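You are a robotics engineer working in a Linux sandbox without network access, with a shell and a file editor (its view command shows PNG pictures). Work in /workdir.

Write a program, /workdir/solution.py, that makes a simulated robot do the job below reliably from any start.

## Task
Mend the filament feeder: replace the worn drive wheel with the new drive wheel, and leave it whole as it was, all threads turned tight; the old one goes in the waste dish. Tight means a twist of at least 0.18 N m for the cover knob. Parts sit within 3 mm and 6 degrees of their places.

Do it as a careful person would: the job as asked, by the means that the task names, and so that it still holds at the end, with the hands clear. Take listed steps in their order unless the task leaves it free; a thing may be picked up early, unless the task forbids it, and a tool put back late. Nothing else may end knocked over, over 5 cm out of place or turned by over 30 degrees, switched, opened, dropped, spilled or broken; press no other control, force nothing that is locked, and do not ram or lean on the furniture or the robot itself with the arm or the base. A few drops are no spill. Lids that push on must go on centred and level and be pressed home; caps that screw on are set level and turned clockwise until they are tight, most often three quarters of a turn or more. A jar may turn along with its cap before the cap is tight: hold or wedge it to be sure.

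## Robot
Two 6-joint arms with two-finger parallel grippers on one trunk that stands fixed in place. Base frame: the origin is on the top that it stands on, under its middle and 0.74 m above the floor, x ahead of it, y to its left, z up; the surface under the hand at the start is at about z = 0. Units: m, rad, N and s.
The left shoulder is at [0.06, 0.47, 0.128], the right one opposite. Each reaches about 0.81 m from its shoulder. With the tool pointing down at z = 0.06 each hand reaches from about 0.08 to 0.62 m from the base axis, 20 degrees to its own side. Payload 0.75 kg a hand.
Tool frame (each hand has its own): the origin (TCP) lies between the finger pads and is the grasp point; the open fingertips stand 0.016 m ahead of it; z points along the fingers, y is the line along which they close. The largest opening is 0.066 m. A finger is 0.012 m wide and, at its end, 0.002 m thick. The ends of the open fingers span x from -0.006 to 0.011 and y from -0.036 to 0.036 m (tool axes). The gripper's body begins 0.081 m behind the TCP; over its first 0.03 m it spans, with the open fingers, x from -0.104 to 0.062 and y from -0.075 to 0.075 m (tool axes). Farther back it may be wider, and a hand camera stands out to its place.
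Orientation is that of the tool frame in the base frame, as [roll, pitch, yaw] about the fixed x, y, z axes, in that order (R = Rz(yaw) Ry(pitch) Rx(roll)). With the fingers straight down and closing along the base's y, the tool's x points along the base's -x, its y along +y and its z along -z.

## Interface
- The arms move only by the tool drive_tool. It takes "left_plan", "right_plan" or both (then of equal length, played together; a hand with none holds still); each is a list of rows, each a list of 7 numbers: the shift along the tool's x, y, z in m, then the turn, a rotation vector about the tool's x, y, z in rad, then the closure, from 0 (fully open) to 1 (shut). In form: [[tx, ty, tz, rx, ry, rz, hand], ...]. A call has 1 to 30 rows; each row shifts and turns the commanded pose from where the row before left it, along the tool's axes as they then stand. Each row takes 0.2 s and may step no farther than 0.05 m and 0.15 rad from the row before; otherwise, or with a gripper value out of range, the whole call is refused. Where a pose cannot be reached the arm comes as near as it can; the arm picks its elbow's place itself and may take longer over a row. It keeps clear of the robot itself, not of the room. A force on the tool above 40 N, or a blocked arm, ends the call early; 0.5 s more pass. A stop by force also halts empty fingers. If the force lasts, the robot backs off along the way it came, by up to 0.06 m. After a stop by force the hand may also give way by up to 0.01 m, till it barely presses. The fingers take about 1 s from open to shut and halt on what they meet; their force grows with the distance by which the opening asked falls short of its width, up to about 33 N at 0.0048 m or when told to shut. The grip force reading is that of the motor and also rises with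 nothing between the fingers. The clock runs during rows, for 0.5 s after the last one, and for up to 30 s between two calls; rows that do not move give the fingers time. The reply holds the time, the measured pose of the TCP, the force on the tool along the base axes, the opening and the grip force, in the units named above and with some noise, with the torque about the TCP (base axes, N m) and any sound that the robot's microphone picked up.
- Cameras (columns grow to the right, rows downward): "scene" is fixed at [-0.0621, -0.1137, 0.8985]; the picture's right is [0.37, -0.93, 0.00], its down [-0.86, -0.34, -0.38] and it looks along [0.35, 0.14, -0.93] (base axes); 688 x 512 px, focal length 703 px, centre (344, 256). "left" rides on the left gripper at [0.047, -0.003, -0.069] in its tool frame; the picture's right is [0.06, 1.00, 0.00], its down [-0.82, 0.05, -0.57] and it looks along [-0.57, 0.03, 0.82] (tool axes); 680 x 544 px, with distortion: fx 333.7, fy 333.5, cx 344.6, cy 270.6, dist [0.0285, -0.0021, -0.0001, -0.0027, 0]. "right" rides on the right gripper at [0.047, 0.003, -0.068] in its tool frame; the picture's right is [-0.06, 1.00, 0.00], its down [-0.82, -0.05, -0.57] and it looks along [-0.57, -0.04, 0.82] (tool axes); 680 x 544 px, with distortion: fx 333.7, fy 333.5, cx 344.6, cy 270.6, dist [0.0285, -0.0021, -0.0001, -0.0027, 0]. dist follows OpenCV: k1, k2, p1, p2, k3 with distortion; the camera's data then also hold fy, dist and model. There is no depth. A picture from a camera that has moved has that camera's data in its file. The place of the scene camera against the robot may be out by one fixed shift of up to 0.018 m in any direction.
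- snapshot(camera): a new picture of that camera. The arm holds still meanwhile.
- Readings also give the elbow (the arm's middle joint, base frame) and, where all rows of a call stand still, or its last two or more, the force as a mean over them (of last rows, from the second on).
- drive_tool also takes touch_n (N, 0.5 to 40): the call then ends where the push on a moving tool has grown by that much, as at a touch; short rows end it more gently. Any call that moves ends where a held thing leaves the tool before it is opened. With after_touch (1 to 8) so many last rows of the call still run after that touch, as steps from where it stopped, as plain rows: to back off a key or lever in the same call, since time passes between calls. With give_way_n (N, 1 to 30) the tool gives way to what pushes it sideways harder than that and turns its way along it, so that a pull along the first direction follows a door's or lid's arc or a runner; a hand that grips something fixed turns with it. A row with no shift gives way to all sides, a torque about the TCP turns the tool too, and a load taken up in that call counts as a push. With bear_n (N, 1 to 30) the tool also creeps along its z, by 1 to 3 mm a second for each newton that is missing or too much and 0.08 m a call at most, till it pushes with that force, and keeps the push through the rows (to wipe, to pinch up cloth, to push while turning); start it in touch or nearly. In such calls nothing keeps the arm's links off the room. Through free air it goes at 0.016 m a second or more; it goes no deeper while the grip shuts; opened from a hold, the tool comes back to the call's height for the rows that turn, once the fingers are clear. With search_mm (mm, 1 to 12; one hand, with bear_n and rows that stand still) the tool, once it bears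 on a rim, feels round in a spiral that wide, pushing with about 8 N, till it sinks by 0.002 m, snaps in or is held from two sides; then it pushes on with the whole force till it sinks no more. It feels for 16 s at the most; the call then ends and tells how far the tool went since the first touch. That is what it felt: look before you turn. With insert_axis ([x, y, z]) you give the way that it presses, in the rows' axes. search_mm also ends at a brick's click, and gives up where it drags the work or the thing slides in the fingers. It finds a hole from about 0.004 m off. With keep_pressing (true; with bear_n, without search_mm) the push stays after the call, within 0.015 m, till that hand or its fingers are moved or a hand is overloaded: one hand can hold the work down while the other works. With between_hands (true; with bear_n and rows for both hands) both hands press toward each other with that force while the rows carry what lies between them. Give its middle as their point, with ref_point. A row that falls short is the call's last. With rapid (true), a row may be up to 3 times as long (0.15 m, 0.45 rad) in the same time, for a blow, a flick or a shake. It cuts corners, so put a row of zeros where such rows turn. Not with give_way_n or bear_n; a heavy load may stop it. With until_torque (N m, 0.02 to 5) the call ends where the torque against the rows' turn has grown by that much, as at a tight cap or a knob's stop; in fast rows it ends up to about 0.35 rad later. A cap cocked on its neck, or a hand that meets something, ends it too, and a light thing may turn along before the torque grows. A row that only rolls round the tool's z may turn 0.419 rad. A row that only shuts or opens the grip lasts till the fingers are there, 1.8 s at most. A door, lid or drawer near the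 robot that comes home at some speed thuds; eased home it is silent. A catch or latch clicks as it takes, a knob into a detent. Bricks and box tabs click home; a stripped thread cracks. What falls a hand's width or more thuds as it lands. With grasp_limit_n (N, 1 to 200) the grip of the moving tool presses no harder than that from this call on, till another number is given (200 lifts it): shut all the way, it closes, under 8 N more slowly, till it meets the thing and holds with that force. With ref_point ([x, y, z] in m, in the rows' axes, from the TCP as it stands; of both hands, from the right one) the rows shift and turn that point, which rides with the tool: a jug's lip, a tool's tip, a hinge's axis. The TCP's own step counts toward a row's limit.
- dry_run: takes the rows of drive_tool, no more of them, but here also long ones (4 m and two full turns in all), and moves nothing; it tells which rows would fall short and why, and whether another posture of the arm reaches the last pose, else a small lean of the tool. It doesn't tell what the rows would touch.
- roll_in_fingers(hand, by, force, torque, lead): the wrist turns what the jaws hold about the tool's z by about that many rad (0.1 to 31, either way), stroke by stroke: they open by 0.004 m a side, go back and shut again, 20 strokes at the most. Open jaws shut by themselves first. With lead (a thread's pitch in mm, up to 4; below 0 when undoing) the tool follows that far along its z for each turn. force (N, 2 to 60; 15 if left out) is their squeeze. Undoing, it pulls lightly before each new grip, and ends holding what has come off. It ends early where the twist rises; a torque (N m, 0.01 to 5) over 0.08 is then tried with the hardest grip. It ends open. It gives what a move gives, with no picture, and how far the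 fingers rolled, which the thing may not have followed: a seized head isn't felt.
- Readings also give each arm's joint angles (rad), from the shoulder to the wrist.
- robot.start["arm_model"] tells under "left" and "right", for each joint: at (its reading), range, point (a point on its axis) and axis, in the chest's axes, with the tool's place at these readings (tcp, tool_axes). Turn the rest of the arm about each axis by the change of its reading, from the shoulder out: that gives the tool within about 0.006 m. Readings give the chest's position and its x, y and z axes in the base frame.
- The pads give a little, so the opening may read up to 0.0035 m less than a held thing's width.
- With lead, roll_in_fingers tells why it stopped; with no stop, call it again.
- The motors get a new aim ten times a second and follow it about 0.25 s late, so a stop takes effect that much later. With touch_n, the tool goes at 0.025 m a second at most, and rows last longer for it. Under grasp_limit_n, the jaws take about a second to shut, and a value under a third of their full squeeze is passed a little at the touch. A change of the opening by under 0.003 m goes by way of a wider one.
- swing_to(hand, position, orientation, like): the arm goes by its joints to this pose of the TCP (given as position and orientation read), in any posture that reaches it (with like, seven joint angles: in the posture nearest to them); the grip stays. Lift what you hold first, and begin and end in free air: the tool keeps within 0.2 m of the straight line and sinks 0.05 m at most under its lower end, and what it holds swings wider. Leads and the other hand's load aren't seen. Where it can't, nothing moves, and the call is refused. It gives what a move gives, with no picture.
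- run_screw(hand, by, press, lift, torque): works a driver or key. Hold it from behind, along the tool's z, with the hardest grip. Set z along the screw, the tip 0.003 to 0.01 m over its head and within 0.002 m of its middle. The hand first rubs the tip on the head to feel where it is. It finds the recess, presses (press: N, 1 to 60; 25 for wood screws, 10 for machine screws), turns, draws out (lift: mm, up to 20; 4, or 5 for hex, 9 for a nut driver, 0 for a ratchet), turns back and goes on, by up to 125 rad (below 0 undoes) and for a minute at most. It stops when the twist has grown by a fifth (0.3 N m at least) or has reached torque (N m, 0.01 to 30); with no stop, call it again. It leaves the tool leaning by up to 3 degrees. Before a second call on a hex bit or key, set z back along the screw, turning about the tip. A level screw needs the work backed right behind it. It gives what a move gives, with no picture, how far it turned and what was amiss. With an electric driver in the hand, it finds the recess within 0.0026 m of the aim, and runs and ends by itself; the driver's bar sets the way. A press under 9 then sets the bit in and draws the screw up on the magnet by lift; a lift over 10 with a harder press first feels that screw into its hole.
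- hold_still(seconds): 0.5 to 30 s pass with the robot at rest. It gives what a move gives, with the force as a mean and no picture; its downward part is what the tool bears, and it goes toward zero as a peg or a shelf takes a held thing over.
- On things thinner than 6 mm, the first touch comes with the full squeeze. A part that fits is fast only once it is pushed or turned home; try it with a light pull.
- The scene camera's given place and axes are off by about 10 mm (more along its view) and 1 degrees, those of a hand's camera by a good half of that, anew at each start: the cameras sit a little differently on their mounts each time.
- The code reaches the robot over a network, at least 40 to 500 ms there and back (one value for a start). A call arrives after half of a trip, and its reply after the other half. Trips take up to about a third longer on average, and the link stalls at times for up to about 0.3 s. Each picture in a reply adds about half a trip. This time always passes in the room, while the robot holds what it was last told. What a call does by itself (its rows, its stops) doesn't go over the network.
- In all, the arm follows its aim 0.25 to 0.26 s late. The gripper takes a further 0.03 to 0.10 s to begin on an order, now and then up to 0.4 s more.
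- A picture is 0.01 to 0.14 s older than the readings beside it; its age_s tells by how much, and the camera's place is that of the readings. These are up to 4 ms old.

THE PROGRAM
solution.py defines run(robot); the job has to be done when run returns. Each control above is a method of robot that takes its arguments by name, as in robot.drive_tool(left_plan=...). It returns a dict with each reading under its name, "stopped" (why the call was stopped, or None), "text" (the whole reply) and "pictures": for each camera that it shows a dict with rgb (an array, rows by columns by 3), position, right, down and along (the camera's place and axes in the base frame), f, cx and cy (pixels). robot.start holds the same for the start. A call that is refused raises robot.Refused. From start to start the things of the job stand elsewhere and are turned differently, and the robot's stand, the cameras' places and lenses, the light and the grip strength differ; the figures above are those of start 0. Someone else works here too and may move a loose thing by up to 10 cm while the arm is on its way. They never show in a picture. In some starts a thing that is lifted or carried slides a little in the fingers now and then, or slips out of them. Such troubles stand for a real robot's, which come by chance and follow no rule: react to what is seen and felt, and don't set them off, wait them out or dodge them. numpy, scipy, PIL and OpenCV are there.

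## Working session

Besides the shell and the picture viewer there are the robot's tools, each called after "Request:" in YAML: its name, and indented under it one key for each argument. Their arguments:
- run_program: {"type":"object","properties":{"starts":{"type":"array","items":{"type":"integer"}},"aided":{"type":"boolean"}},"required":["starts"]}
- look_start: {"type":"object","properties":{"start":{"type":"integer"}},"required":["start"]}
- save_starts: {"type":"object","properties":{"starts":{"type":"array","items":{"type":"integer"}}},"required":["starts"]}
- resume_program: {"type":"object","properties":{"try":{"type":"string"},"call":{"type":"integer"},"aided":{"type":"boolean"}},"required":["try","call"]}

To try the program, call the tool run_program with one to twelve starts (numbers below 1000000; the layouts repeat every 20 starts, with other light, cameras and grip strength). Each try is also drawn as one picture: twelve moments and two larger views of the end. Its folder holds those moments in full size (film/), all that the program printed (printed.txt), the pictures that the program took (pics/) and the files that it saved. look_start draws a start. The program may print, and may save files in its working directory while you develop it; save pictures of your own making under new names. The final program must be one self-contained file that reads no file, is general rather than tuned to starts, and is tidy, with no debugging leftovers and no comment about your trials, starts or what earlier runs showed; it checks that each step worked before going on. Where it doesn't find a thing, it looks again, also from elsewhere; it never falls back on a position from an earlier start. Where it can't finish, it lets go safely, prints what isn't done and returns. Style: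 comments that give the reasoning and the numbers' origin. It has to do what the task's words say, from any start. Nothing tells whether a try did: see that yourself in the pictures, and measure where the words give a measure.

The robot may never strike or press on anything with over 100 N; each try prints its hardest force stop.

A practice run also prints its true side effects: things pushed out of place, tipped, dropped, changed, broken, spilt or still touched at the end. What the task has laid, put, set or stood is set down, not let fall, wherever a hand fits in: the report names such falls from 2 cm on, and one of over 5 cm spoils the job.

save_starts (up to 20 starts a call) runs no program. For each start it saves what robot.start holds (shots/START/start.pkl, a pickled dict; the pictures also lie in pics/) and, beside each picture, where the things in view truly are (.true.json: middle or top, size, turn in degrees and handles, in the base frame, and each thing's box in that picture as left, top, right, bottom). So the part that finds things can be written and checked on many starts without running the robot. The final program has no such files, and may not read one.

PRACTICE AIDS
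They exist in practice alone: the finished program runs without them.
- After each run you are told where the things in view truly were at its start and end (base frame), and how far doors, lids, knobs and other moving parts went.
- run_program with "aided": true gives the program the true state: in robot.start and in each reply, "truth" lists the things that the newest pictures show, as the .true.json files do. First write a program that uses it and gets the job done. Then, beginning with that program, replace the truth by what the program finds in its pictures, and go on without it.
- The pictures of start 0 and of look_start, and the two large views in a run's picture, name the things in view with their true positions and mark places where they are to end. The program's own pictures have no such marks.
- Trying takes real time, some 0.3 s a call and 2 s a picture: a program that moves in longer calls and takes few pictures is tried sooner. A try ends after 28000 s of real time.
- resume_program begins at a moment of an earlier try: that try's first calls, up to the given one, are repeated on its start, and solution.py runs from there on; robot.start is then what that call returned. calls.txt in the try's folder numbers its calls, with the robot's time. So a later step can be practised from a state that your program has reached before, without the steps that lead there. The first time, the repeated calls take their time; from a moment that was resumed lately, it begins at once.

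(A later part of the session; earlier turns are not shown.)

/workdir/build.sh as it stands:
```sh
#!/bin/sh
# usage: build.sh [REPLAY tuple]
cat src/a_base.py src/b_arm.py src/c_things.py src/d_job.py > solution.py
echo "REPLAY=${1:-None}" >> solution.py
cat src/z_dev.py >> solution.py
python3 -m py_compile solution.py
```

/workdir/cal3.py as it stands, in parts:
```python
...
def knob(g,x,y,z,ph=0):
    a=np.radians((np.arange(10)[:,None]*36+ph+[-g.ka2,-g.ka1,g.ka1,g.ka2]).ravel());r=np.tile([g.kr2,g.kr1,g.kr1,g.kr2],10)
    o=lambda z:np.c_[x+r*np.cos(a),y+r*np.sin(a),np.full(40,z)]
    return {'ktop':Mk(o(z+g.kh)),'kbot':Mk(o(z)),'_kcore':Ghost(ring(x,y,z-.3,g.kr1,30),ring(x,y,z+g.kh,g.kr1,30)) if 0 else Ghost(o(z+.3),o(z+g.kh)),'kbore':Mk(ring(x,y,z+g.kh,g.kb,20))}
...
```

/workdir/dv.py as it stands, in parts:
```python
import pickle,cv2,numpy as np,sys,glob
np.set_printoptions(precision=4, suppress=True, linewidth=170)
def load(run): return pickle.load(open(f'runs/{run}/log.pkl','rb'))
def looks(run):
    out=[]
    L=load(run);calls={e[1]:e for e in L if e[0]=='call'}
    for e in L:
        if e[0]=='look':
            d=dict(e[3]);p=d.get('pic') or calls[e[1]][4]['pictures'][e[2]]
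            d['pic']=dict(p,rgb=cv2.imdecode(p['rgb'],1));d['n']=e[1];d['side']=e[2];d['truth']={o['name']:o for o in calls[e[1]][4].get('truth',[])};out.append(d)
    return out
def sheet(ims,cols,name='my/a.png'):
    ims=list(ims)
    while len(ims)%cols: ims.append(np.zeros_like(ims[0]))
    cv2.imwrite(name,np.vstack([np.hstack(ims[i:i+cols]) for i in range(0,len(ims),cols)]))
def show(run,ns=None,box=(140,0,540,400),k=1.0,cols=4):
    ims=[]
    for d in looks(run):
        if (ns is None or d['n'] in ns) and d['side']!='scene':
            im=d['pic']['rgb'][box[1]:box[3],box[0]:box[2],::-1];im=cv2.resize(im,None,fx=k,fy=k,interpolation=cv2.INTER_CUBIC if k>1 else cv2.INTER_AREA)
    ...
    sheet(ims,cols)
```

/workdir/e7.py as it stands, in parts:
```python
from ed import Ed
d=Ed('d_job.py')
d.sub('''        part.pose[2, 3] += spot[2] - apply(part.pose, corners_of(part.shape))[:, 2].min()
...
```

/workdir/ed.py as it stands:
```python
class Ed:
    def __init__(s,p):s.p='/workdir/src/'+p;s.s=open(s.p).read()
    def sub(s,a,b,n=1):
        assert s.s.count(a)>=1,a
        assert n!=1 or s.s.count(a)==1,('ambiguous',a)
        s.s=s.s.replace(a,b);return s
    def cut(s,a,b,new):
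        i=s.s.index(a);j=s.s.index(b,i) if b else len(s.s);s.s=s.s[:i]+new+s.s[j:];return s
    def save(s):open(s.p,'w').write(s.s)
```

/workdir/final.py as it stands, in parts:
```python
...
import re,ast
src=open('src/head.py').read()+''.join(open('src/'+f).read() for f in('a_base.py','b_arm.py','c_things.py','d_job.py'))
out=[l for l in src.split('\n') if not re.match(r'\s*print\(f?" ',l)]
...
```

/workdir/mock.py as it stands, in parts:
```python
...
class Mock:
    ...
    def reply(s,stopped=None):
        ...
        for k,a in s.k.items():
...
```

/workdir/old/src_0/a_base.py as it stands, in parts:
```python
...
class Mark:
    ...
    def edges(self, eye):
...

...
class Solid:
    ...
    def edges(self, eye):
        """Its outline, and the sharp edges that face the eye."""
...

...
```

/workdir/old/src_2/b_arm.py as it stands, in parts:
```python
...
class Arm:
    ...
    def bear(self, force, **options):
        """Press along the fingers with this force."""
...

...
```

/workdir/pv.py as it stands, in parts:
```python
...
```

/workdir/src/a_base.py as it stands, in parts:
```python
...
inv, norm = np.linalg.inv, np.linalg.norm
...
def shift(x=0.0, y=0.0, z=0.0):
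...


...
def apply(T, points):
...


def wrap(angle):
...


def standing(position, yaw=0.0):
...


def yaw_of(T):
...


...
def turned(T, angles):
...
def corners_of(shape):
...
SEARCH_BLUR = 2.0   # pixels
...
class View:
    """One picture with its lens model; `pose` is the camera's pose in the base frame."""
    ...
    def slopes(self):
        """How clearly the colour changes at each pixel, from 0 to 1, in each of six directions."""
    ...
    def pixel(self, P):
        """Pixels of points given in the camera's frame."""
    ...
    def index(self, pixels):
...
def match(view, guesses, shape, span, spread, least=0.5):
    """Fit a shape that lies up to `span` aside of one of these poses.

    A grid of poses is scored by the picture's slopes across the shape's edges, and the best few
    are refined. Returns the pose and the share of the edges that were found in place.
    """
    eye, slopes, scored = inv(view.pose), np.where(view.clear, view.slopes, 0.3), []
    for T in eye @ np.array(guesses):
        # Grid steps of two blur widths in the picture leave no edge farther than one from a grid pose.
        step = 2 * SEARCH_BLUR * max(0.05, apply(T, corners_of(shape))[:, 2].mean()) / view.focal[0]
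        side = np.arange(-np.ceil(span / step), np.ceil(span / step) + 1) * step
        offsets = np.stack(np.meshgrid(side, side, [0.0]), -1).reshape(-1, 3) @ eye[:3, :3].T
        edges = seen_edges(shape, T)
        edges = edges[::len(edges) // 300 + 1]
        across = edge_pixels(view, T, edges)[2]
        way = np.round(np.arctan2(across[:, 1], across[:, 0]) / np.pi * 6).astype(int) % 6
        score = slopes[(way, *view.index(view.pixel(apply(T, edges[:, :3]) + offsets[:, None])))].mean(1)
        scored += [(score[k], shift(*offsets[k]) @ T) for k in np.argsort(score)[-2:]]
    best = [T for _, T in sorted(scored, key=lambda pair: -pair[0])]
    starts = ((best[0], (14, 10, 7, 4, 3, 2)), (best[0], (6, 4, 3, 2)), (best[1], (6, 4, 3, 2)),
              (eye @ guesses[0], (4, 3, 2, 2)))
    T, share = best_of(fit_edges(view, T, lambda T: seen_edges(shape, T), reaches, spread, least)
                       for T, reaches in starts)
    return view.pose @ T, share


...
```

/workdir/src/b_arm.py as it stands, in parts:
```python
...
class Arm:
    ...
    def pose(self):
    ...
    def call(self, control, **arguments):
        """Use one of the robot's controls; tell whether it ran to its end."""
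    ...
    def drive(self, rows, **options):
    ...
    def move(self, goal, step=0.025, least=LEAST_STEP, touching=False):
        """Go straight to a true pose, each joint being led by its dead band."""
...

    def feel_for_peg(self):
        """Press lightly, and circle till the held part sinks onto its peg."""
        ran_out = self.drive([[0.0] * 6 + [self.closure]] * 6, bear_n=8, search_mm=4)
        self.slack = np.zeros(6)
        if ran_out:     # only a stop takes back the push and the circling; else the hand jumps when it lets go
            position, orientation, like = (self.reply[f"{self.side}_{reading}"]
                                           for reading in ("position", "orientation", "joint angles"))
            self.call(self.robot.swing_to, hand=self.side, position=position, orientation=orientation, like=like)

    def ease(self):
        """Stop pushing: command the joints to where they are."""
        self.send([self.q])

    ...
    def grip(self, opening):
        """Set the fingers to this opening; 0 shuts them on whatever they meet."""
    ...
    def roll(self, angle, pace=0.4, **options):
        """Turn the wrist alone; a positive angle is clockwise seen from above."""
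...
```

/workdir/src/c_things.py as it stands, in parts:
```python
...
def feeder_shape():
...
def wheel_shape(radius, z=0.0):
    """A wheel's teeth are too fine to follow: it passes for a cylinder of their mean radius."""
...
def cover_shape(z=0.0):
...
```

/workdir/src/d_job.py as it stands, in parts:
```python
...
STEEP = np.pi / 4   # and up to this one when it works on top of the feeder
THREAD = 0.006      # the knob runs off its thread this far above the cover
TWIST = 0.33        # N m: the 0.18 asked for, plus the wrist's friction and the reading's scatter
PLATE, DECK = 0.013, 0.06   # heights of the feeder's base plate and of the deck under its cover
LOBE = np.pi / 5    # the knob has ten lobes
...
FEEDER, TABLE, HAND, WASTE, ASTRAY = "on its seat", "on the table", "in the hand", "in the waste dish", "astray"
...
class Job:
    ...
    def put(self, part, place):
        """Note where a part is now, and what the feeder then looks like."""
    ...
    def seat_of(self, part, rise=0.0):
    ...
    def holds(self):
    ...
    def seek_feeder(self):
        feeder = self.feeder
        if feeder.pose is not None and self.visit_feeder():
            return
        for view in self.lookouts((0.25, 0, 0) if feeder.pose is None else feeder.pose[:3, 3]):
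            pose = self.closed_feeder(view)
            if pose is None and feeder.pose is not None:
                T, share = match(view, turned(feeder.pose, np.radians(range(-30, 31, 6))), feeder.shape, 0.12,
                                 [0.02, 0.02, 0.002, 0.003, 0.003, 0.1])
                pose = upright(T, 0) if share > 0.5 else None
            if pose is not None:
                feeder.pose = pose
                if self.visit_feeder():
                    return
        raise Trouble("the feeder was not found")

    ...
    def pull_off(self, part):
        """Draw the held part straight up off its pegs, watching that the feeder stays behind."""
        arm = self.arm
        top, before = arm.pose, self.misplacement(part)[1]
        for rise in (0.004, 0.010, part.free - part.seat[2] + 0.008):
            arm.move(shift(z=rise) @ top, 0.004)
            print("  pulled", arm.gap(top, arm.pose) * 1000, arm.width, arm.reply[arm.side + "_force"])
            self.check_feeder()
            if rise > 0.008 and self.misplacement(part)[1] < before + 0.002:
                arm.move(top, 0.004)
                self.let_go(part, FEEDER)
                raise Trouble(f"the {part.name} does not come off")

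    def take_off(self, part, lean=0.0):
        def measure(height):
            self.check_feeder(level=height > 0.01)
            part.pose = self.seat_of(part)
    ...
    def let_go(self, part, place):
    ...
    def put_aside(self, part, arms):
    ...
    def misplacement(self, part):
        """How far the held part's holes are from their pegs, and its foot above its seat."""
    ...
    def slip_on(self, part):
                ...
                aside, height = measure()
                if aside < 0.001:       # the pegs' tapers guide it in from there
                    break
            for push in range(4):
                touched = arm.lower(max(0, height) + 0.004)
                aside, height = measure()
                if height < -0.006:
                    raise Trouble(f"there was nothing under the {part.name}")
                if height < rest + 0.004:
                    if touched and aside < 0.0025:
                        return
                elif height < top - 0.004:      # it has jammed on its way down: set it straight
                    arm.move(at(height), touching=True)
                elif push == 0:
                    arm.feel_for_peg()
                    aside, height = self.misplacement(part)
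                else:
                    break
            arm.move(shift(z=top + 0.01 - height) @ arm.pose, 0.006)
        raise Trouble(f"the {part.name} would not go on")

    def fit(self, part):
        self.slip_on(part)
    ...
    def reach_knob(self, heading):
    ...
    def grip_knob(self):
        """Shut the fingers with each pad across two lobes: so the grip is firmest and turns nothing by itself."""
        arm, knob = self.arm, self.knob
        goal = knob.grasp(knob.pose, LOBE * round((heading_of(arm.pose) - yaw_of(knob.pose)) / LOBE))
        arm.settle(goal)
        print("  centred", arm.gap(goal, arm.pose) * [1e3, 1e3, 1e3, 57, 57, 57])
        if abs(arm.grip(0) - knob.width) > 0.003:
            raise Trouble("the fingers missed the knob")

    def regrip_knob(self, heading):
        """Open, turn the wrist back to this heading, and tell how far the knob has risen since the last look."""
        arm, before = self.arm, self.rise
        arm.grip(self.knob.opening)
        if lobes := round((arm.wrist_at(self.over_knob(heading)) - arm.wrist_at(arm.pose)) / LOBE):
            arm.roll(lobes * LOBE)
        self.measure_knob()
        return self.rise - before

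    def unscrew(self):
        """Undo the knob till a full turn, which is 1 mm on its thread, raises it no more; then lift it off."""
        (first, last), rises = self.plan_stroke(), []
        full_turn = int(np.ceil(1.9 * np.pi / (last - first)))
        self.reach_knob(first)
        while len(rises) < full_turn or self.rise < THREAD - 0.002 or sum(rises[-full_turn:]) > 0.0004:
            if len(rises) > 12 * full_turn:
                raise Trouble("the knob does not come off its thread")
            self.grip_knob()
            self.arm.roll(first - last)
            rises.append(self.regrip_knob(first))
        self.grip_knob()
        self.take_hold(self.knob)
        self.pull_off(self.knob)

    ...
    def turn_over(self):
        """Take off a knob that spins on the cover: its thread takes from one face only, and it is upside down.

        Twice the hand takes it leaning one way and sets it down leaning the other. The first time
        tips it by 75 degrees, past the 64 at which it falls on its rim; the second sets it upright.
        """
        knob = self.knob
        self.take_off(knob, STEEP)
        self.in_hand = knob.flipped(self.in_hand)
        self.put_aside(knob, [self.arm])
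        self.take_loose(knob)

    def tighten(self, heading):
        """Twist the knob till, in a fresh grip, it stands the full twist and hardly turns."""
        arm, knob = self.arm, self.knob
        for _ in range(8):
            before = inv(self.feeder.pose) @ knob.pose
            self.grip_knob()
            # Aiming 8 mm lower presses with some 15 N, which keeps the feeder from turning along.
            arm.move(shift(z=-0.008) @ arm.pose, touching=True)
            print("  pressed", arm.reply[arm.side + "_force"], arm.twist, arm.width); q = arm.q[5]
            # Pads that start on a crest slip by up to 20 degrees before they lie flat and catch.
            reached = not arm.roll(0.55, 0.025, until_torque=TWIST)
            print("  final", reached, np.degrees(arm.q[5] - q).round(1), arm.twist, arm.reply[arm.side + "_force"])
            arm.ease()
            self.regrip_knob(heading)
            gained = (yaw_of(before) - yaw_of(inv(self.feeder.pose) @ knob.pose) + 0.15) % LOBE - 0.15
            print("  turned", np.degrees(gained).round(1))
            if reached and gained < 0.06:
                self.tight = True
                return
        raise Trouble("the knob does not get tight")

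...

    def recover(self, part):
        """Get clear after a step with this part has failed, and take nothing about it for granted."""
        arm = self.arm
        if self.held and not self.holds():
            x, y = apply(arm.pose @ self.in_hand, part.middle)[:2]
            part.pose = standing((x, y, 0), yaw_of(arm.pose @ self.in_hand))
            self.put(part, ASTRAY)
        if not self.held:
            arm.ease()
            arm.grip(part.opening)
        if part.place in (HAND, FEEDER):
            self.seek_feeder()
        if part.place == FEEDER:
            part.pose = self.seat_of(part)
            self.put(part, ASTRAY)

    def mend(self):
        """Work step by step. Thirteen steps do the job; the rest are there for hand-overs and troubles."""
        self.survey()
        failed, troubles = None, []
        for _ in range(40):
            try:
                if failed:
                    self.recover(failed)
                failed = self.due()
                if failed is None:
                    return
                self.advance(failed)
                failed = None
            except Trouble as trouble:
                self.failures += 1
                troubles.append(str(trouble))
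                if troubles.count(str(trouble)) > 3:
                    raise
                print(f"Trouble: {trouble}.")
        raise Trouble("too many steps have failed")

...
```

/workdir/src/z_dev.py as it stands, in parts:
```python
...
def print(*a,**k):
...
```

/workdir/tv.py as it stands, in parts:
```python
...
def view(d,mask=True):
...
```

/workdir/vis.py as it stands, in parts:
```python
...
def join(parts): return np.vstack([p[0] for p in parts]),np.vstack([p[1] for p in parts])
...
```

```bash
cd /workdir; python3 - <<'E'
from dv import *
L=load('043_start518')
for e in L:
    if e[0]=='call' and 20<=e[1]<=45:
        o=e[4];t={x['name']:x for x in o.get('truth',[]) or []}
        f=t.get('filament feeder');k=t.get('cover knob')
        print(e[1],e[2],o.get('time_s'),o.get('right_gripper_width'),o.get('right_torque'),o.get('right_position'),o.get('stopped'),f and (f.get('centre',f.get('middle')),f.get('yaw')),k and (k.get('centre',k.get('middle')),k.get('yaw')))
E
sed -n 30,75p runs/043_start518/dev.txt | grep -v try | cut -c1-150
```

```text
20 drive_tool 37.2 0.038 [-0.15, 0.13, 0.01] [0.3258, -0.0023, 0.1127] None ([0.308, -0.013, 0.05], 108.0) ([0.328, -0.007, 0.092], 108.0)
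21 snapshot None None None None None ([0.308, -0.013, 0.05], 108.0) ([0.328, -0.007, 0.092], 108.0)
22 drive_tool 39.6 0.038 [-0.16, 0.16, 0.02] [0.3255, -0.0018, 0.1048] None ([0.308, -0.013, 0.05], 108.0) ([0.328, -0.007, 0.092], 108.0)
23 snapshot None None None None None ([0.308, -0.013, 0.05], 108.0) ([0.328, -0.007, 0.092], 108.0)
24 drive_tool 42.0 0.038 [0.22, -0.11, 0.01] [0.325, -0.0021, 0.1043] None ([0.308, -0.013, 0.05], 108.0) ([0.328, -0.007, 0.092], 108.0)
25 drive_tool 43.7 0.0251 [0.25, -0.14, -0.08] [0.3245, -0.0021, 0.1049] None ([0.308, -0.013, 0.05], 107.0) ([0.327, -0.007, 0.093], 107.0)
26 drive_tool 46.3 0.0251 [-0.35, 0.27, -0.07] [0.3221, -0.0013, 0.1055] None ([0.314, -0.023, 0.05], 148.0) ([0.324, -0.006, 0.093], -75.0)
27 drive_tool 47.8 0.0381 [0.02, 0.05, -0.01] [0.3233, -0.0016, 0.1055] None ([0.314, -0.023, 0.05], 148.0) ([0.325, -0.006, 0.093], -75.0)
28 drive_tool 50.5 0.0381 [-0.1, 0.16, 0.01] [0.325, -0.0016, 0.109] None ([0.314, -0.023, 0.05], 148.0) ([0.325, -0.006, 0.093], -75.0)
29 snapshot None None None None None ([0.314, -0.023, 0.05], 148.0) ([0.325, -0.006, 0.093], -75.0)
30 drive_tool 53.5 0.0381 [0.2, -0.04, 0.01] [0.325, -0.0016, 0.111] None ([0.314, -0.023, 0.05], 148.0) ([0.325, -0.006, 0.093], -75.0)
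31 drive_tool 54.8 0.0381 [0.2, -0.04, 0.01] [0.3252, -0.0013, 0.1117] None ([0.314, -0.023, 0.05], 148.0) ([0.325, -0.006, 0.093], -75.0)
32 drive_tool 56.3 0.0381 [0.09, -0.09, -0.02] [0.3248, -0.0013, 0.1513] None ([0.314, -0.023, 0.05], 148.0) ([0.325, -0.006, 0.093], -75.0)
33 drive_tool 57.6 0.0381 [-0.14, 0.19, 0.01] [0.3056, -0.0074, 0.1476] None ([0.314, -0.023, 0.05], 148.0) ([0.325, -0.006, 0.093], -75.0)
34 drive_tool 59.3 0.066 [-0.25, 0.07, -0.01] [0.3051, -0.0073, 0.1477] None ([0.314, -0.023, 0.05], 148.0) ([0.325, -0.006, 0.093], -75.0)
35 snapshot None None None None None ([0.314, -0.023, 0.05], 148.0) ([0.325, -0.006, 0.093], -75.0)
36 drive_tool 66.2 0.066 [0.02, -0.23, -0.02] [0.2997, -0.4687, 0.1575] None ([0.314, -0.023, 0.05], 148.0) ([0.325, -0.006, 0.093], -75.0)
37 snapshot None None None None None ([0.314, -0.023, 0.05], 148.0) ([0.325, -0.006, 0.093], -75.0)
38 drive_tool 70.7 0.066 [0.19, -0.13, -0.01] [0.3133, -0.0187, 0.1372] None ([0.314, -0.023, 0.05], 148.0) ([0.325, -0.006, 0.093], -75.0)
39 snapshot None None None None None ([0.314, -0.023, 0.05], 148.0) ([0.325, -0.006, 0.093], -75.0)
40 drive_tool 73.0 0.066 [0.24, -0.04, 0.02] [0.313, -0.0195, 0.1458] None ([0.314, -0.023, 0.05], 148.0) ([0.325, -0.006, 0.093], -75.0)
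41 drive_tool 74.3 0.066 [0.19, -0.15, 0.0] [0.3214, -0.0022, 0.1482] None ([0.314, -0.023, 0.05], 148.0) ([0.325, -0.006, 0.093], -75.0)
42 snapshot None None None None None ([0.314, -0.023, 0.05], 148.0) ([0.325, -0.006, 0.093], -75.0)
43 drive_tool 83.0 0.066 [-0.17, 0.19, -0.03] [0.3202, -0.0022, 0.1492] None ([0.314, -0.023, 0.05], 148.0) ([0.325, -0.006, 0.093], -75.0)
44 snapshot None None None None None ([0.314, -0.023, 0.05], 148.0) ([0.325, -0.006, 0.093], -75.0)
45 snapshot None None None None None ([0.314, -0.023, 0.05], 148.0) ([0.325, -0.006, 0.093], -75.0)
[42]   sight knob 0.73 [  5.19  -4.64  -3.06 -20.4  -10.62  33.75]
[44]   feeder True 0.84 [ 2.24 -1.43  0.14 -0.87 -1.03  0.15]
[44]   feeder wide 0.84 [ 2.24 -1.43  0.14 -0.87 -1.03  0.15]
[44]   sight knob 0.88 [0.32 0.23 0.68 0.26 0.18 0.66]
[45]   feeder True 0.89 [-0.14  0.04 -0.29 -0.04  0.01  0.04]
[45]   seated knob 0.97 [-0.05 -0.12  0.52] [-0.57  0.5 ] 0.6
[45] STEP knob on its seat
[49]   feeder True 0.88 [-1.91  1.64  0.12  0.96  0.95 -0.19]
[49]   seated knob 0.99 [ 0.05 -0.02  0.63] [ 0.48 -0.04] 0.7
[51]   feeder True 0.87 [ 0.11 -0.29 -0.06 -0.02 -0.06  0.03]
[51]   seated knob 0.99 [ 0.04 -0.01  0.57] [0.41 0.02] 0.6
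[53]   feeder False 0.90 [ 0.25 -0.11  1.05  0.    0.01  0.  ]
[53]   seated knob 0.98 [-0.    0.03  0.45] [ 0.31 -0.21] 0.6
[55]   feeder False 0.88 [-0.1  -0.04 -0.84  0.01  0.04  0.02]
[55]   seated knob 0.99 [ 0.04 -0.01  0.54] [ 0.28 -0.08] 0.7
[56]   centred [-0.56 -0.7  -2.46  0.09  0.27 -0.42]
[61]   feeder False 0.87 [-1.09 -0.26  0.04  0.02  0.04  1.36]
[61]   seated knob 0.98 [0.07 0.1  0.89] [ 0.15 -0.14] -2.4
[63]   centred [ 0.58  0.14  0.66 -0.07  0.2  -0.26]
[68]   feeder False 0.87 [ 0.23 -0.07  0.07 -0.02  0.05 -0.7 ]
[68]   seated knob 0.99 [0.01 0.03 1.3 ] [ 0.39 -0.06] -2.7
[70]   centred [ 0.76 -0.89  0.48 -0.01  0.07 -0.37]
[75]   feeder False 0.90 [ 0.09 -0.21 -0.    0.03 -0.04 -0.08]
[75]   seated knob 0.97 [ 0.06 -0.07  1.96] [ 0.23 -0.13] 31.7
[77]   centred [-0.39  0.58 -1.48  0.01  0.09 -0.1 ]
[82]   feeder False 0.80 [-0.05  0.06  0.13  0.04 -0.03  0.05]
[82]   seated knob 0.98 [0.04 0.01 2.35] [ 0.29 -0.  ] -5.1
[83]   centred [ 0.51 -0.53 -0.91 -0.07 -0.01 -0.14]
[88]   feeder False 0.83 [-0.34  0.07 -0.2   0.09 -0.    0.23]
[88]   seated knob 0.99 [ 0.02 -0.03  2.86] [ 0.28 -0.21] 28.7
[88]   centred [ 0.63  0.69  1.99  0.2  -0.14  2.1 ]
[93]   feeder False 0.82 [ 0.27  0.44  0.06  0.04 -0.02  0.05]
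[93]   seated knob 0.99 [0.03 0.03 3.48] [ 0.29 -0.08] 27.8
[94]   centred [ 0.8   0.3   2.5   0.32 -0.19 -0.3 ]
[99]   feeder False 0.83 [ 0.   -0.21  0.04  0.06 -0.04  0.06]
[99]   seated knob 1.00 [0.06 0.06 4.07] [ 0.24 -0.06] 25.9
[100]   centred [ 0.57  0.49  0.28  0.38 -0.22 -0.1 ]
[105]   feeder False 0.85 [ 0.09  0.11 -0.03  0.01 -0.03 -0.05]
[105]   seated knob 1.00 [ 0.07 -0.    4.55] [0.23 0.05] 24.7
```

```bash
cd /workdir; cat > fd2.py <<'E'
import sys,glob,numpy as np,os
from dv import load
for r in sorted(sum((glob.glob('runs/'+a+'*') for a in sys.argv[1:]),[])):
    if not os.path.exists(r+'/log.pkl'): continue
    L=load(r[5:]);last=None;out=[];nroll=0
    for e in L:
        if e[0]!='call': continue
        kind=e[2]
        if kind=='drive_tool':
            rows=np.array(e[3].get('left_plan',e[3].get('right_plan')))
            if 'search_mm' in e[3]: kind='search'
            elif abs(rows[:,:5]).sum()==0 and abs(rows[:,5].sum())>0 and rows[0,6]==1:
                nroll+=1;kind=('un%d'%nroll if rows[0,5]<0 else 'tight' if rows[0,5]<0.03 else 'scr')
            elif abs(rows[:,:6]).sum()==0: kind='grip'
            else: kind='mv'
        f=next((t for t in e[4].get('truth',[]) or [] if t['name']=='filament feeder'),None)
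        if f:
            p=np.array(f.get('centre',f.get('middle')));y=f['yaw']
            if last is not None and (abs(y-last[1])>=4 or np.linalg.norm(p-last[0])>0.0045): out.append(f"{e[1]}:{kind} {y-last[1]:+.0f}d {np.linalg.norm(p-last[0])*1000:.0f}mm")
            last=(p,y)
    print(r[5:],' | '.join(out))
E
python3 fd2.py 043 034 027
```

```text
027_start201 
027_start204 
027_start205 
027_start206 
027_start208 
027_start209 
027_start212 
027_start214 
027_start215 26:un1 +5d 2mm
027_start216 
027_start217 451:scr -15d 4mm
027_start219 
034_start300 27:un1 +22d 8mm | 447:scr -4d 3mm
034_start301 
034_start302 
034_start303 
034_start307 
034_start308 
034_start310 
034_start311 
034_start312 
034_start313 
034_start316 
034_start318 320:search +4d 4mm
043_start512 
043_start513 
043_start514 
043_start515 
043_start516 
043_start517 
043_start518 26:un1 +41d 12mm
043_start605 
043_start608 394:search +8d 7mm
043_start611 
043_start616 
```

```bash
cd /workdir; cat > ins.py <<'E'
import sys,glob,re,numpy as np
for r in sorted(sum((glob.glob('runs/'+a+'*') for a in sys.argv[1:]),[])):
    steps=re.split(r'\[\d+\] STEP ',open(r+'/dev.txt').read())
    for s in steps:
        head=s.split('\n')[0]
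        if 'in the hand' not in head or 'offset' not in s: continue
        top={'new':16.7,'cov':21.5,'kno':13.5}.get(head[:3],0)
        out=[]
        for l in s.split('\n'):
            m=re.match(r'\[(\d+)\]\s+offset \[(.*?)\]',l)
            if m:
                x,y,z=map(float,m[2].split());out.append('%.1f/%.0f'%(np.hypot(x,y),z-top))
            elif 'first touch' in l: out.append('SEARCH')
            elif 'Trouble' in l: out.append('TROUBLE')
        print(r[5:].replace('_start',' '),head[:3],' '.join(out[2:]))
E
python3 ins.py 043 034
```

```text
034 300 new 1.0/9 0.3/4 0.5/-6 0.3/-17
034 300 cov 0.5/11 0.3/5 0.7/-22
034 300 kno 1.8/10 0.5/6 0.6/-8
034 301 new 0.2/9 0.4/4 0.3/-15
034 301 cov 0.5/11 0.7/5 0.7/-22
034 301 kno 0.5/12 0.5/4 0.8/-5
034 302 new 0.8/11 0.6/6 0.6/-16
034 302 cov 0.5/10 0.5/5 0.4/-22
034 302 kno 0.5/11 0.4/5 0.1/-8
034 303 new 0.8/10 1.3/4 1.5/7 1.4/4 1.7/7 2.1/1 SEARCH 0.5/-16 0.8/-15
034 303 cov 0.8/10 1.0/6 0.8/5 0.7/5 1.1/5 2.9/-1 SEARCH 0.6/-22 0.2/-21
034 303 kno 0.2/10 0.6/6 0.3/-8
034 307 new 0.4/13 0.5/5 0.3/-16
034 307 cov 0.4/11 0.5/6 0.6/-22
034 307 kno 0.5/10 1.2/3 0.9/5 1.0/-0 SEARCH 0.5/-8 0.8/-7
034 308 new 1.3/11 0.5/6 0.4/-16
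034 308 cov 0.2/11 0.2/7 0.3/-22
034 308 kno 2.4/12 1.5/6 0.6/6 0.2/-8
034 310 new 0.3/10 0.5/6 0.7/-17
034 310 cov 0.9/10 0.2/6 0.6/-22
034 310 kno 0.5/9 0.9/5 0.6/-8
034 311 new 0.5/9 1.0/3 0.4/-9 0.4/-16
034 311 cov 1.4/10 1.2/7 0.9/7 0.5/-21
034 311 kno 1.3/12 1.3/11 0.3/7 0.3/-8
034 312 new 0.7/10 0.4/9 0.5/-15
034 312 cov 0.8/10 0.4/5 0.4/-21
034 312 kno 0.9/10 1.1/9 1.1/0 1.4/4 1.5/0 0.2/-8
034 313 new 1.4/13 0.8/5 1.3/-15
034 313 cov 1.1/9 0.5/6 0.3/-22
034 313 kno 2.0/7 1.2/9 0.7/6 0.8/-8
034 316 new 0.5/10 1.4/7 0.5/7 0.4/-15
034 316 cov 1.3/10 0.5/5 0.6/-22
034 316 kno 1.6/10 0.3/5 0.3/-8
034 318 new 1.0/7 0.2/7 1.1/-16
034 318 cov 0.4/7 0.8/7 0.9/10 0.5/-21
034 318 kno 2.2/10 0.9/8 0.2/-2 SEARCH 3.7/-8 0.6/-8
043 512 new 0.1/11 1.3/5 1.0/3 0.8/6 0.7/-16
043 512 cov 1.3/12 1.3/4 0.5/3 0.6/-22
043 512 kno 0.7/11 0.2/6 0.5/-2 SEARCH 0.7/-8 0.5/-7
043 513 new 0.5/9 0.2/8 1.4/-14
043 513 cov 0.7/10 0.5/5 0.6/-21
043 513 kno 1.5/10 0.4/8 0.5/-8
043 514 new 0.8/9 0.3/6 0.4/-15
043 514 cov 0.7/11 0.9/5 0.5/-22
043 514 kno 0.3/10 0.5/8 0.8/-8
043 515 new 0.4/10 0.2/6 0.7/-15
043 515 cov 0.6/8 1.4/4 1.5/6 0.3/6 0.2/-21
043 515 kno 0.7/10 0.7/7 0.2/-8
043 516 new 0.7/10 0.5/4 0.5/-15
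043 516 cov 0.5/8 0.3/7 0.4/-22
043 516 kno 0.7/11 1.0/4 0.5/-8
043 517 new 0.1/11 0.6/7 1.0/-15
043 517 cov 0.5/10 0.6/5 0.7/-23
043 517 kno 0.4/10 0.3/7 0.5/-8
043 518 new 0.7/12 1.0/6 0.9/-14
043 518 cov 0.2/10 0.6/4 0.5/-13 0.3/-21
043 518 kno 1.9/11 0.2/6 0.2/-5
043 519 new 1.8/12 0.7/3 0.7/-9 0.6/-15
043 519 cov 0.7/8 2.1/10 2.8/2 1.4/7 0.4/5 0.8/-22
043 519 kno 0.7/10 1.5/4 2.2/13 1.1/-0 0.2/7 0.9/-1 SEARCH 9.8/-8 3.7/-7 3.6/-7 3.7/-7 TROUBLE TROUBLE TROUBLE TROUBLE
043 605 new 0.5/10 0.8/5 0.5/-16
043 605 cov 0.7/10 0.5/6 0.8/-21
043 605 kno 0.6/10 0.8/6 0.7/-8
043 608 new 0.4/11 0.6/5 0.5/-15
043 608 cov 0.1/10 0.5/7 0.6/-21
043 608 kno 1.2/9 1.6/5 1.0/5 1.1/6 1.1/6 1.2/-2 SEARCH 7.0/-9 0.7/-8
043 611 new 0.9/7 0.5/5 0.4/-16
043 611 cov 0.6/11 0.6/1 0.2/-20
043 611 kno 0.5/11 0.3/6 0.5/-8
043 616 new 0.9/11 0.9/3 1.3/-14
043 616 cov 0.5/10 0.0/5 0.6/-22
043 616 kno 0.6/10 1.3/7 0.9/4 0.3/-5
```

```bash
cd /workdir; python3 - <<'E'
from ed import Ed
e=Ed('b_arm.py')
e.cut('    def feel_for_peg(self):','    def ease(self):','''    def bear(self, **options):
        """Press down with 8 N for a few seconds, and tell how far the tool sank."""
        top = self.pose[2, 3]
        ran_out = self.drive([[0.0] * 6 + [self.closure]] * 10, bear_n=8, **options)
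        self.slack = np.zeros(6)
        if ran_out:     # only a stop takes the push back; left in the command, it makes the hand jump on letting go
            position, orientation, like = (self.reply[f"{self.side}_{reading}"]
                                           for reading in ("position", "orientation", "joint angles"))
            self.call(self.robot.swing_to, hand=self.side, position=position, orientation=orientation, like=like)
        return top - self.pose[2, 3]

''')
e.save()

e=Ed('a_base.py')
e.sub('''        step = 2 * SEARCH_BLUR * max(0.05, apply(T, corners_of(shape))[:, 2].mean()) / view.focal[0]
''','''        middle = apply(T, corners_of(shape)).mean(0)
        step = 2 * SEARCH_BLUR * max(0.05, middle[2], 0.6 * norm(middle)) / view.focal[0]
''')
e.sub('''        score = slopes[(way, *view.index(view.pixel(apply(T, edges[:, :3]) + offsets[:, None])))].mean(1)
''','''        points = apply(T, edges[:, :3])
        score = np.concatenate([slopes[(way, *view.index(view.pixel(points + chunk[:, None])))].mean(1)
                                for chunk in np.array_split(offsets, len(offsets) // 500 + 1)])
''')
e.save()

e=Ed('d_job.py')
e.sub('''                T, share = match(view, turned(feeder.pose, np.radians(range(-30, 31, 6))), feeder.shape, 0.12,
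''','''                T, share = match(view, turned(feeder.pose, np.radians(range(-90, 91, 6))), feeder.shape, 0.12,
''')
e.sub('''                if height < rest + 0.004:
                    if touched and aside < 0.0025:
                        return
''','''                if height < rest + 0.004:
                    if touched and aside < ON_PEGS:
                        return
''')
e.sub('''                elif push == 0:
                    arm.feel_for_peg()
                    aside, height = self.misplacement(part)
                else:
                    break
            arm.move(shift(z=top + 0.01 - height) @ arm.pose, 0.006)
''','''                elif push == 0:
                    # On the peg's taper a push is enough, and circling there would drag the feeder about.
                    if arm.bear() < 0.003:
                        arm.bear(search_mm=4)
                    aside, height = self.misplacement(part)
                else:
                    break
            self.pull_off(part)
''')
e.sub('''THREAD = 0.006      # the knob runs off its thread this far above the cover
''','''THREAD = 0.006      # the knob runs off its thread this far above the cover
ON_PEGS = 0.008     # a part this near to its seat can only get lower than its pegs by being on them
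''')
e.sub('''    def regrip_knob(self, heading):''','''    def wrench_knob(self, angle, pace, **options):
        """Turn the knob while pressing on it, which keeps the feeder from turning along."""
        arm = self.arm
        self.grip_knob()
        arm.move(shift(z=-0.008) @ arm.pose, touching=True)     # aiming 8 mm lower presses with some 15 N
        print("  pressed", arm.reply[arm.side + "_force"], arm.twist, arm.width)
        done = arm.roll(angle, pace, **options)
        print("  final", done, arm.twist, arm.reply[arm.side + "_force"])
        arm.ease()
        return done

    def regrip_knob(self, heading):''')
e.sub('''        self.reach_knob(first)
        while len(rises) < full_turn''','''        self.reach_knob(first)
        self.wrench_knob(-2 * LOBE, 0.1)
        self.regrip_knob(first)
        while len(rises) < full_turn''')
e.cut('''        arm, knob = self.arm, self.knob
        for _ in range(8):''','''            gained = (yaw_of(before)''','''        knob = self.knob
        for _ in range(8):
            before = inv(self.feeder.pose) @ knob.pose
            # Pads that start on a crest slip by up to 20 degrees before they lie flat and catch.
            reached = not self.wrench_knob(0.55, 0.025, until_torque=TWIST)
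            self.regrip_knob(heading)
''')
e.cut('    def recover(self, part):','    def mend(self):','''    def free_hand(self):
        """Make it safe to move off. A part that is down on its pegs may have caught there, so it is left there."""
        arm, part = self.arm, self.held
        if part and not self.holds():
            x, y = apply(arm.pose @ self.in_hand, part.middle)[:2]
            part.pose = standing((x, y, 0), yaw_of(arm.pose @ self.in_hand))
            self.put(part, ASTRAY)
        elif part:
            aside, height = self.misplacement(part)
            if aside < ON_PEGS and height < part.free - part.seat[2] - 0.004:
                self.let_go(part, ASTRAY)
        if not self.held:
            arm.ease()
            arm.grip(max(arm.width, self.last.opening))

    def recover(self, part):
        """Get clear after a step with this part has failed, and take nothing about it for granted."""
        self.free_hand()
        if part.place in (HAND, FEEDER):
            self.seek_feeder()
        if part.place == FEEDER:
            part.pose = self.seat_of(part)
            self.put(part, ASTRAY)

''')
e.save()
E
grep -n "def mend" -A42 src/d_job.py
```

```text
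850:    def mend(self):
851-        """Work step by step. Thirteen steps do the job; the rest are there for hand-overs and troubles."""
852-        self.survey()
853-        failed, troubles = None, []
854-        for _ in range(40):
855-            try:
856-                if failed:
857-                    self.recover(failed)
858-                failed = self.due()
859-                if failed is None:
860-                    return
861-                self.advance(failed)
862-                failed = None
863-            except Trouble as trouble:
864-                self.failures += 1
865-                troubles.append(str(trouble))
866-                if troubles.count(str(trouble)) > 3:
867-                    raise
868-                print(f"Trouble: {trouble}.")
869-        raise Trouble("too many steps have failed")
870-
871-    def leave(self):
872-        """End with empty hands, clear of the work."""
873-        with suppress(Trouble):
874-            if self.holds():
875-                self.put_aside(self.held, [self.arm])
876-        with suppress(Trouble):
877-            self.park()
878-
879-    def undone(self):
880-        goals = {self.worn: WASTE, self.new: FEEDER, self.cover: FEEDER, self.knob: FEEDER}
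881-        items = [f"the {part.name} is not {goal}" for part, goal in goals.items() if part.place != goal]
882-        return items + ["the knob has not been tightened"] * (not self.tight)
883-
884-
885-def run(robot):
886-    job = Job(robot)
887-    try:
888-        job.mend()
889-    except Trouble as trouble:
890-        print(f"Giving up: {trouble}.")
891-    job.leave()
892-    print("Not done: " + "; ".join(job.undone()) + "." if job.undone() else "Done.")
```

```bash
cd /workdir; python3 - <<'E'
from ed import Ed
e=Ed('d_job.py')
e.sub('''                self.let_go(part, ASTRAY)
        if not self.held:
            arm.ease()
            arm.grip(max(arm.width, self.last.opening))
''','''                self.let_go(part, FEEDER)
        if not self.held:
            arm.ease()
            if arm.closure == 1:
                arm.grip(arm.width + 0.01)
''')
e.sub('''        with suppress(Trouble):
            if self.holds():
                self.put_aside(self.held, [self.arm])
''','''        with suppress(Trouble):
            self.free_hand()
            if self.held:
                self.put_aside(self.held, [self.arm])
''')
e.save()
E
sed -n 47,104p mock.py; ./build.sh; timeout 550 python3 tm.py 3 8 2>&1 | tail -5; python3 pv.py 043_start519 393 395 >/dev/null; ls runs/043_start519/pics | grep scene.png
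```

```text
    def reply(s,stopped=None):
        o=dict(stopped=stopped,text='',time_s=s.t)
        for k,a in s.k.items():
            T=s.tool(k);o[k+'_position']=T[:3,3].round(4).tolist();o[k+'_orientation']=Rotation.from_matrix(T[:3,:3]).as_euler('xyz').round(3).tolist()
            o[k+'_joint angles']=np.insert(s.q[k],2,0).tolist();o[k+'_gripper_width']=s.w[k];o[k+'_torque']=[0,0,0];o[k+'_force']=[0,0,0];o[k+'_grasp_force']=0
        return o
    def floor(s,n,p):
        l=apply(inv(s.W['feeder']),p)-([0,-.0204,0] if n=='knob' else 0)
        if norm(l[:2])<.002:return s.G[n][2]+(max(0,6-s.turns)*.001 if n=='knob' else 0)
        if norm(l[:2])<.012:return .077 if n in('new','worn') else .0995
        for d,z in(('waste',.004),('spares',.006)):
            if np.all(np.abs(apply(inv(s.W[d]),p)[:2])<[.06,.05]):return z
        return 0
    def drive_tool(s,left_plan=None,right_plan=None,**kw):
        s.n+=1;n=0;stop=None
        for k,rows in(('left',left_plan),('right',right_plan)):
            if rows is None: continue
            a=s.k[k];assert 1<=len(rows)<=30;n=len(rows)
            lim=np.array(s.start['arm_model'][k]['range'])[JOINTS]
            for r in rows:
                r=np.array(r,float);assert np.linalg.norm(r[:3])<=.05 and 0<=r[6]<=1
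                assert np.linalg.norm(r[3:6])<=(.419 if not r[:5].any() else .15),r
                s.T[k]=s.T[k]@twist(r[:6]);s.c[k]=a.inverse(s.T[k],s.c[k])
                if np.any(s.c[k]<lim[:,0]) or np.any(s.c[k]>lim[:,1]): s.warn.append(('joint limit',s.n,k,s.c[k].round(2)))
                band=DEAD_BAND*(1+.04*s.rng.normal(size=6))
                s.q[k]=np.clip(s.q[k],s.c[k]-band,s.c[k]+band);T=s.tool(k);want=.066*(1-r[6])
                if k in s.hold and want>s.w[k]:
                    m,H=s.hold.pop(k);f=s.floor(m,s.W[m][:3,3])
                    if s.W[m][2,3]>f+.002:s.warn.append(('fell',s.n,m,s.W[m][2,3]-f))
                    s.W[m]=standing((*s.W[m][:2,3],f),yaw_of(s.W[m]))
                if k not in s.hold:
                    s.w[k]=want
                    for m,(h,w,_) in s.G.items():
                        if want<w and norm(apply(s.W[m],(0,0,h-.016))-apply(T,(0,0,.016)))<(.009 if m=='cover' else .005):s.hold[k]=(m,inv(T)@s.W[m]);s.w[k]=w
                else:
                    m,H=s.hold[k];p=(T@H)[:3,3];f=s.floor(m,p)
                    if m=='knob' and .085<f<.093 and (s.turns>0 or (p[2]<f+.001 and r[5]>.1 and not r[:5].any())):
                        s.turns=max(0,s.turns+r[5]/2/np.pi)
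                        if s.turns>6:
                            s.turns=6
                            if 'until_torque' in kw and r[5]>0:stop='torque'
                        if s.turns>0 and p[2]>f+.003:s.warn.append(('feeder lifted by the knob',s.n))
                        s.W[m]=standing(apply(s.W['feeder'],(0,-.0204,s.floor(m,p))),yaw_of(T@H))
                        if r[5]:s.hold[k]=(m,inv(T)@s.W[m])
                    else:
                        if p[2]<f and s.W[m][2,3]>f-.003:s.q[k]=a.inverse(shift(z=f-p[2])@T,s.q[k])
                        s.W[m]=s.tool(k)@H
                    e=s.events.get(('slip',m))
                    if e and p[2]>.1 and f==0:
                        del s.events['slip',m];s.hold.pop(k);s.w[k]=0;s.W[m]=e(s.W[m]);stop='it left the tool'
                s.trace.append((s.n,k,s.tool(k),s.w[k]))
                if stop:s.T[k]=s.tool(k);s.c[k]=s.q[k].copy();break
            for key in list(s.events):
                if key[0]=='move' and key[1] not in [h[0] for h in s.hold.values()] and s.W[key[1]][2,3]<.01 and .1<s.tool(k)[2,3] and norm(s.tool(k)[:2,3]-s.W[key[1]][:2,3])<.03:
                    D=s.events.pop(key)
                    for m in([key[1]]+[m for m in s.G if s.W[m][2,3]>.05 and key[1]=='feeder']):s.W[m]=shift(*D)@s.W[m]
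        s.t+=.2*n+.8
        return s.reply(stop)
3 calls 410 time 570 turns 6.0 {'new': [0.0, -0.0, 60.0], 'cover': [1.0, -0.0, 78.0], 'knob': [0.0, -20.0, 86.0]} worn [ 3. -1.  4.] pole 0.020 []
8 calls 508 time 690 turns 6.0 {'new': [-0.0, 1.0, 60.0], 'cover': [0.0, -0.0, 78.0], 'knob': [0.0, -20.0, 86.0]} worn [ 2. -0.  4.] pole 0.002 []
000_scene.png
014_scene.png
152_scene.png
189_scene.png
224_scene.png
259_scene.png
439_scene.png
462_scene.png
484_scene.png
```

```bash
cd /workdir; cat > off7.py <<'E'
import json,glob,time,resource,pickle,os
from PIL import Image
src=''.join(open('src/'+f).read() for f in('a_base.py','b_arm.py','c_things.py','d_job.py'));exec(src)
np.set_printoptions(precision=3,suppress=True)
def view(p):
    j=json.load(open(p[:-4]+'.json'));j['rgb']=np.array(Image.open(p).convert('RGB'));return View(j)
def search(v,pose,shape):
    t=time.time()
    T,share=match(v,turned(pose,np.radians(range(-90,91,6))),shape,0.12,[0.02,0.02,0.002,0.003,0.003,0.1])
    return T,share,time.time()-t
shape=feeder_shape()+wheel_shape(8.85,60.3)+cover_shape(78)
for p in sorted(glob.glob('runs/043_start519/pics/4[345]*.png'))[3:12]:
    T,share,t=search(view(p),standing((0.375,-0.025,0),np.radians(124)),shape)
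    print(os.path.basename(p),T[:3,3],round(np.degrees(yaw_of(T))),round(share,2),round(t,1),resource.getrusage(0).ru_maxrss//1000)
rng=np.random.default_rng(0)
from dv import load
for r in sorted(glob.glob('runs/043_start5*'))[:7]:
    L=load(r[5:])
    sc=[e for e in L if e[0]=='call' and e[3].get('camera')=='scene']
    e=sc[-1];t={x['name']:x for x in e[4]['truth']}
    f=t.get('filament feeder')
    if not f: continue
    p=e[4]['pictures']['scene'];v=View(dict(p,rgb=cv2.imdecode(p['rgb'],1)))
    c=f.get('centre',f.get('middle'));g=standing((c[0]+rng.uniform(-.06,.06),c[1]+rng.uniform(-.06,.06),0),np.radians(f['yaw']+rng.uniform(-80,80)))
    T,share,tt=search(v,g,feeder_shape())
    print(r,e[1],T[:3,3]-[c[0],c[1],0],round(np.degrees(wrap(yaw_of(T)-np.radians(f['yaw'])))),round(share,2),round(tt,1))
E
timeout 570 python3 off7.py
```

```text
441_right.png [ 0.367 -0.044 -0.001] 46 0.46 8.1 176
443_right.png [ 0.373 -0.042 -0.005] 45 0.83 10.0 176
445_right.png [ 0.266 -0.06  -0.003] 141 0.23 4.3 176
447_right.png [0.37  0.091 0.   ] 102 0.11 8.4 176
450_right.png [ 0.33  -0.107  0.001] 64 0.17 3.8 176
452_right.png [ 0.372 -0.038 -0.004] 45 0.42 13.9 176
454_right.png [ 0.358 -0.033  0.004] 46 0.67 2.6 176
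456_right.png [ 0.333  0.089 -0.   ] 103 0.14 7.8 176
runs/043_start512 182 [-0.0097 -0.0108  0.0004] -50 0.35 2.1
runs/043_start513 212 [ 0.0079 -0.0036 -0.0012] 1 0.83 1.7
runs/043_start514 208 [-0.0044  0.0182  0.0004] 0 0.88 1.5
runs/043_start515 174 [ 0.0241  0.0079 -0.0001] -37 0.34 2.1
runs/043_start516 173 [-0.0126 -0.0425 -0.0001] 83 0.38 1.8
runs/043_start517 221 [ 0.0004  0.014  -0.0019] 0 0.87 1.0
runs/043_start518 205 [-0.0111  0.0104 -0.0005] -32 0.4 1.9
```

```bash
cd /workdir; ./build.sh; cp -r src old/src_9
```

```text
(no output)
```

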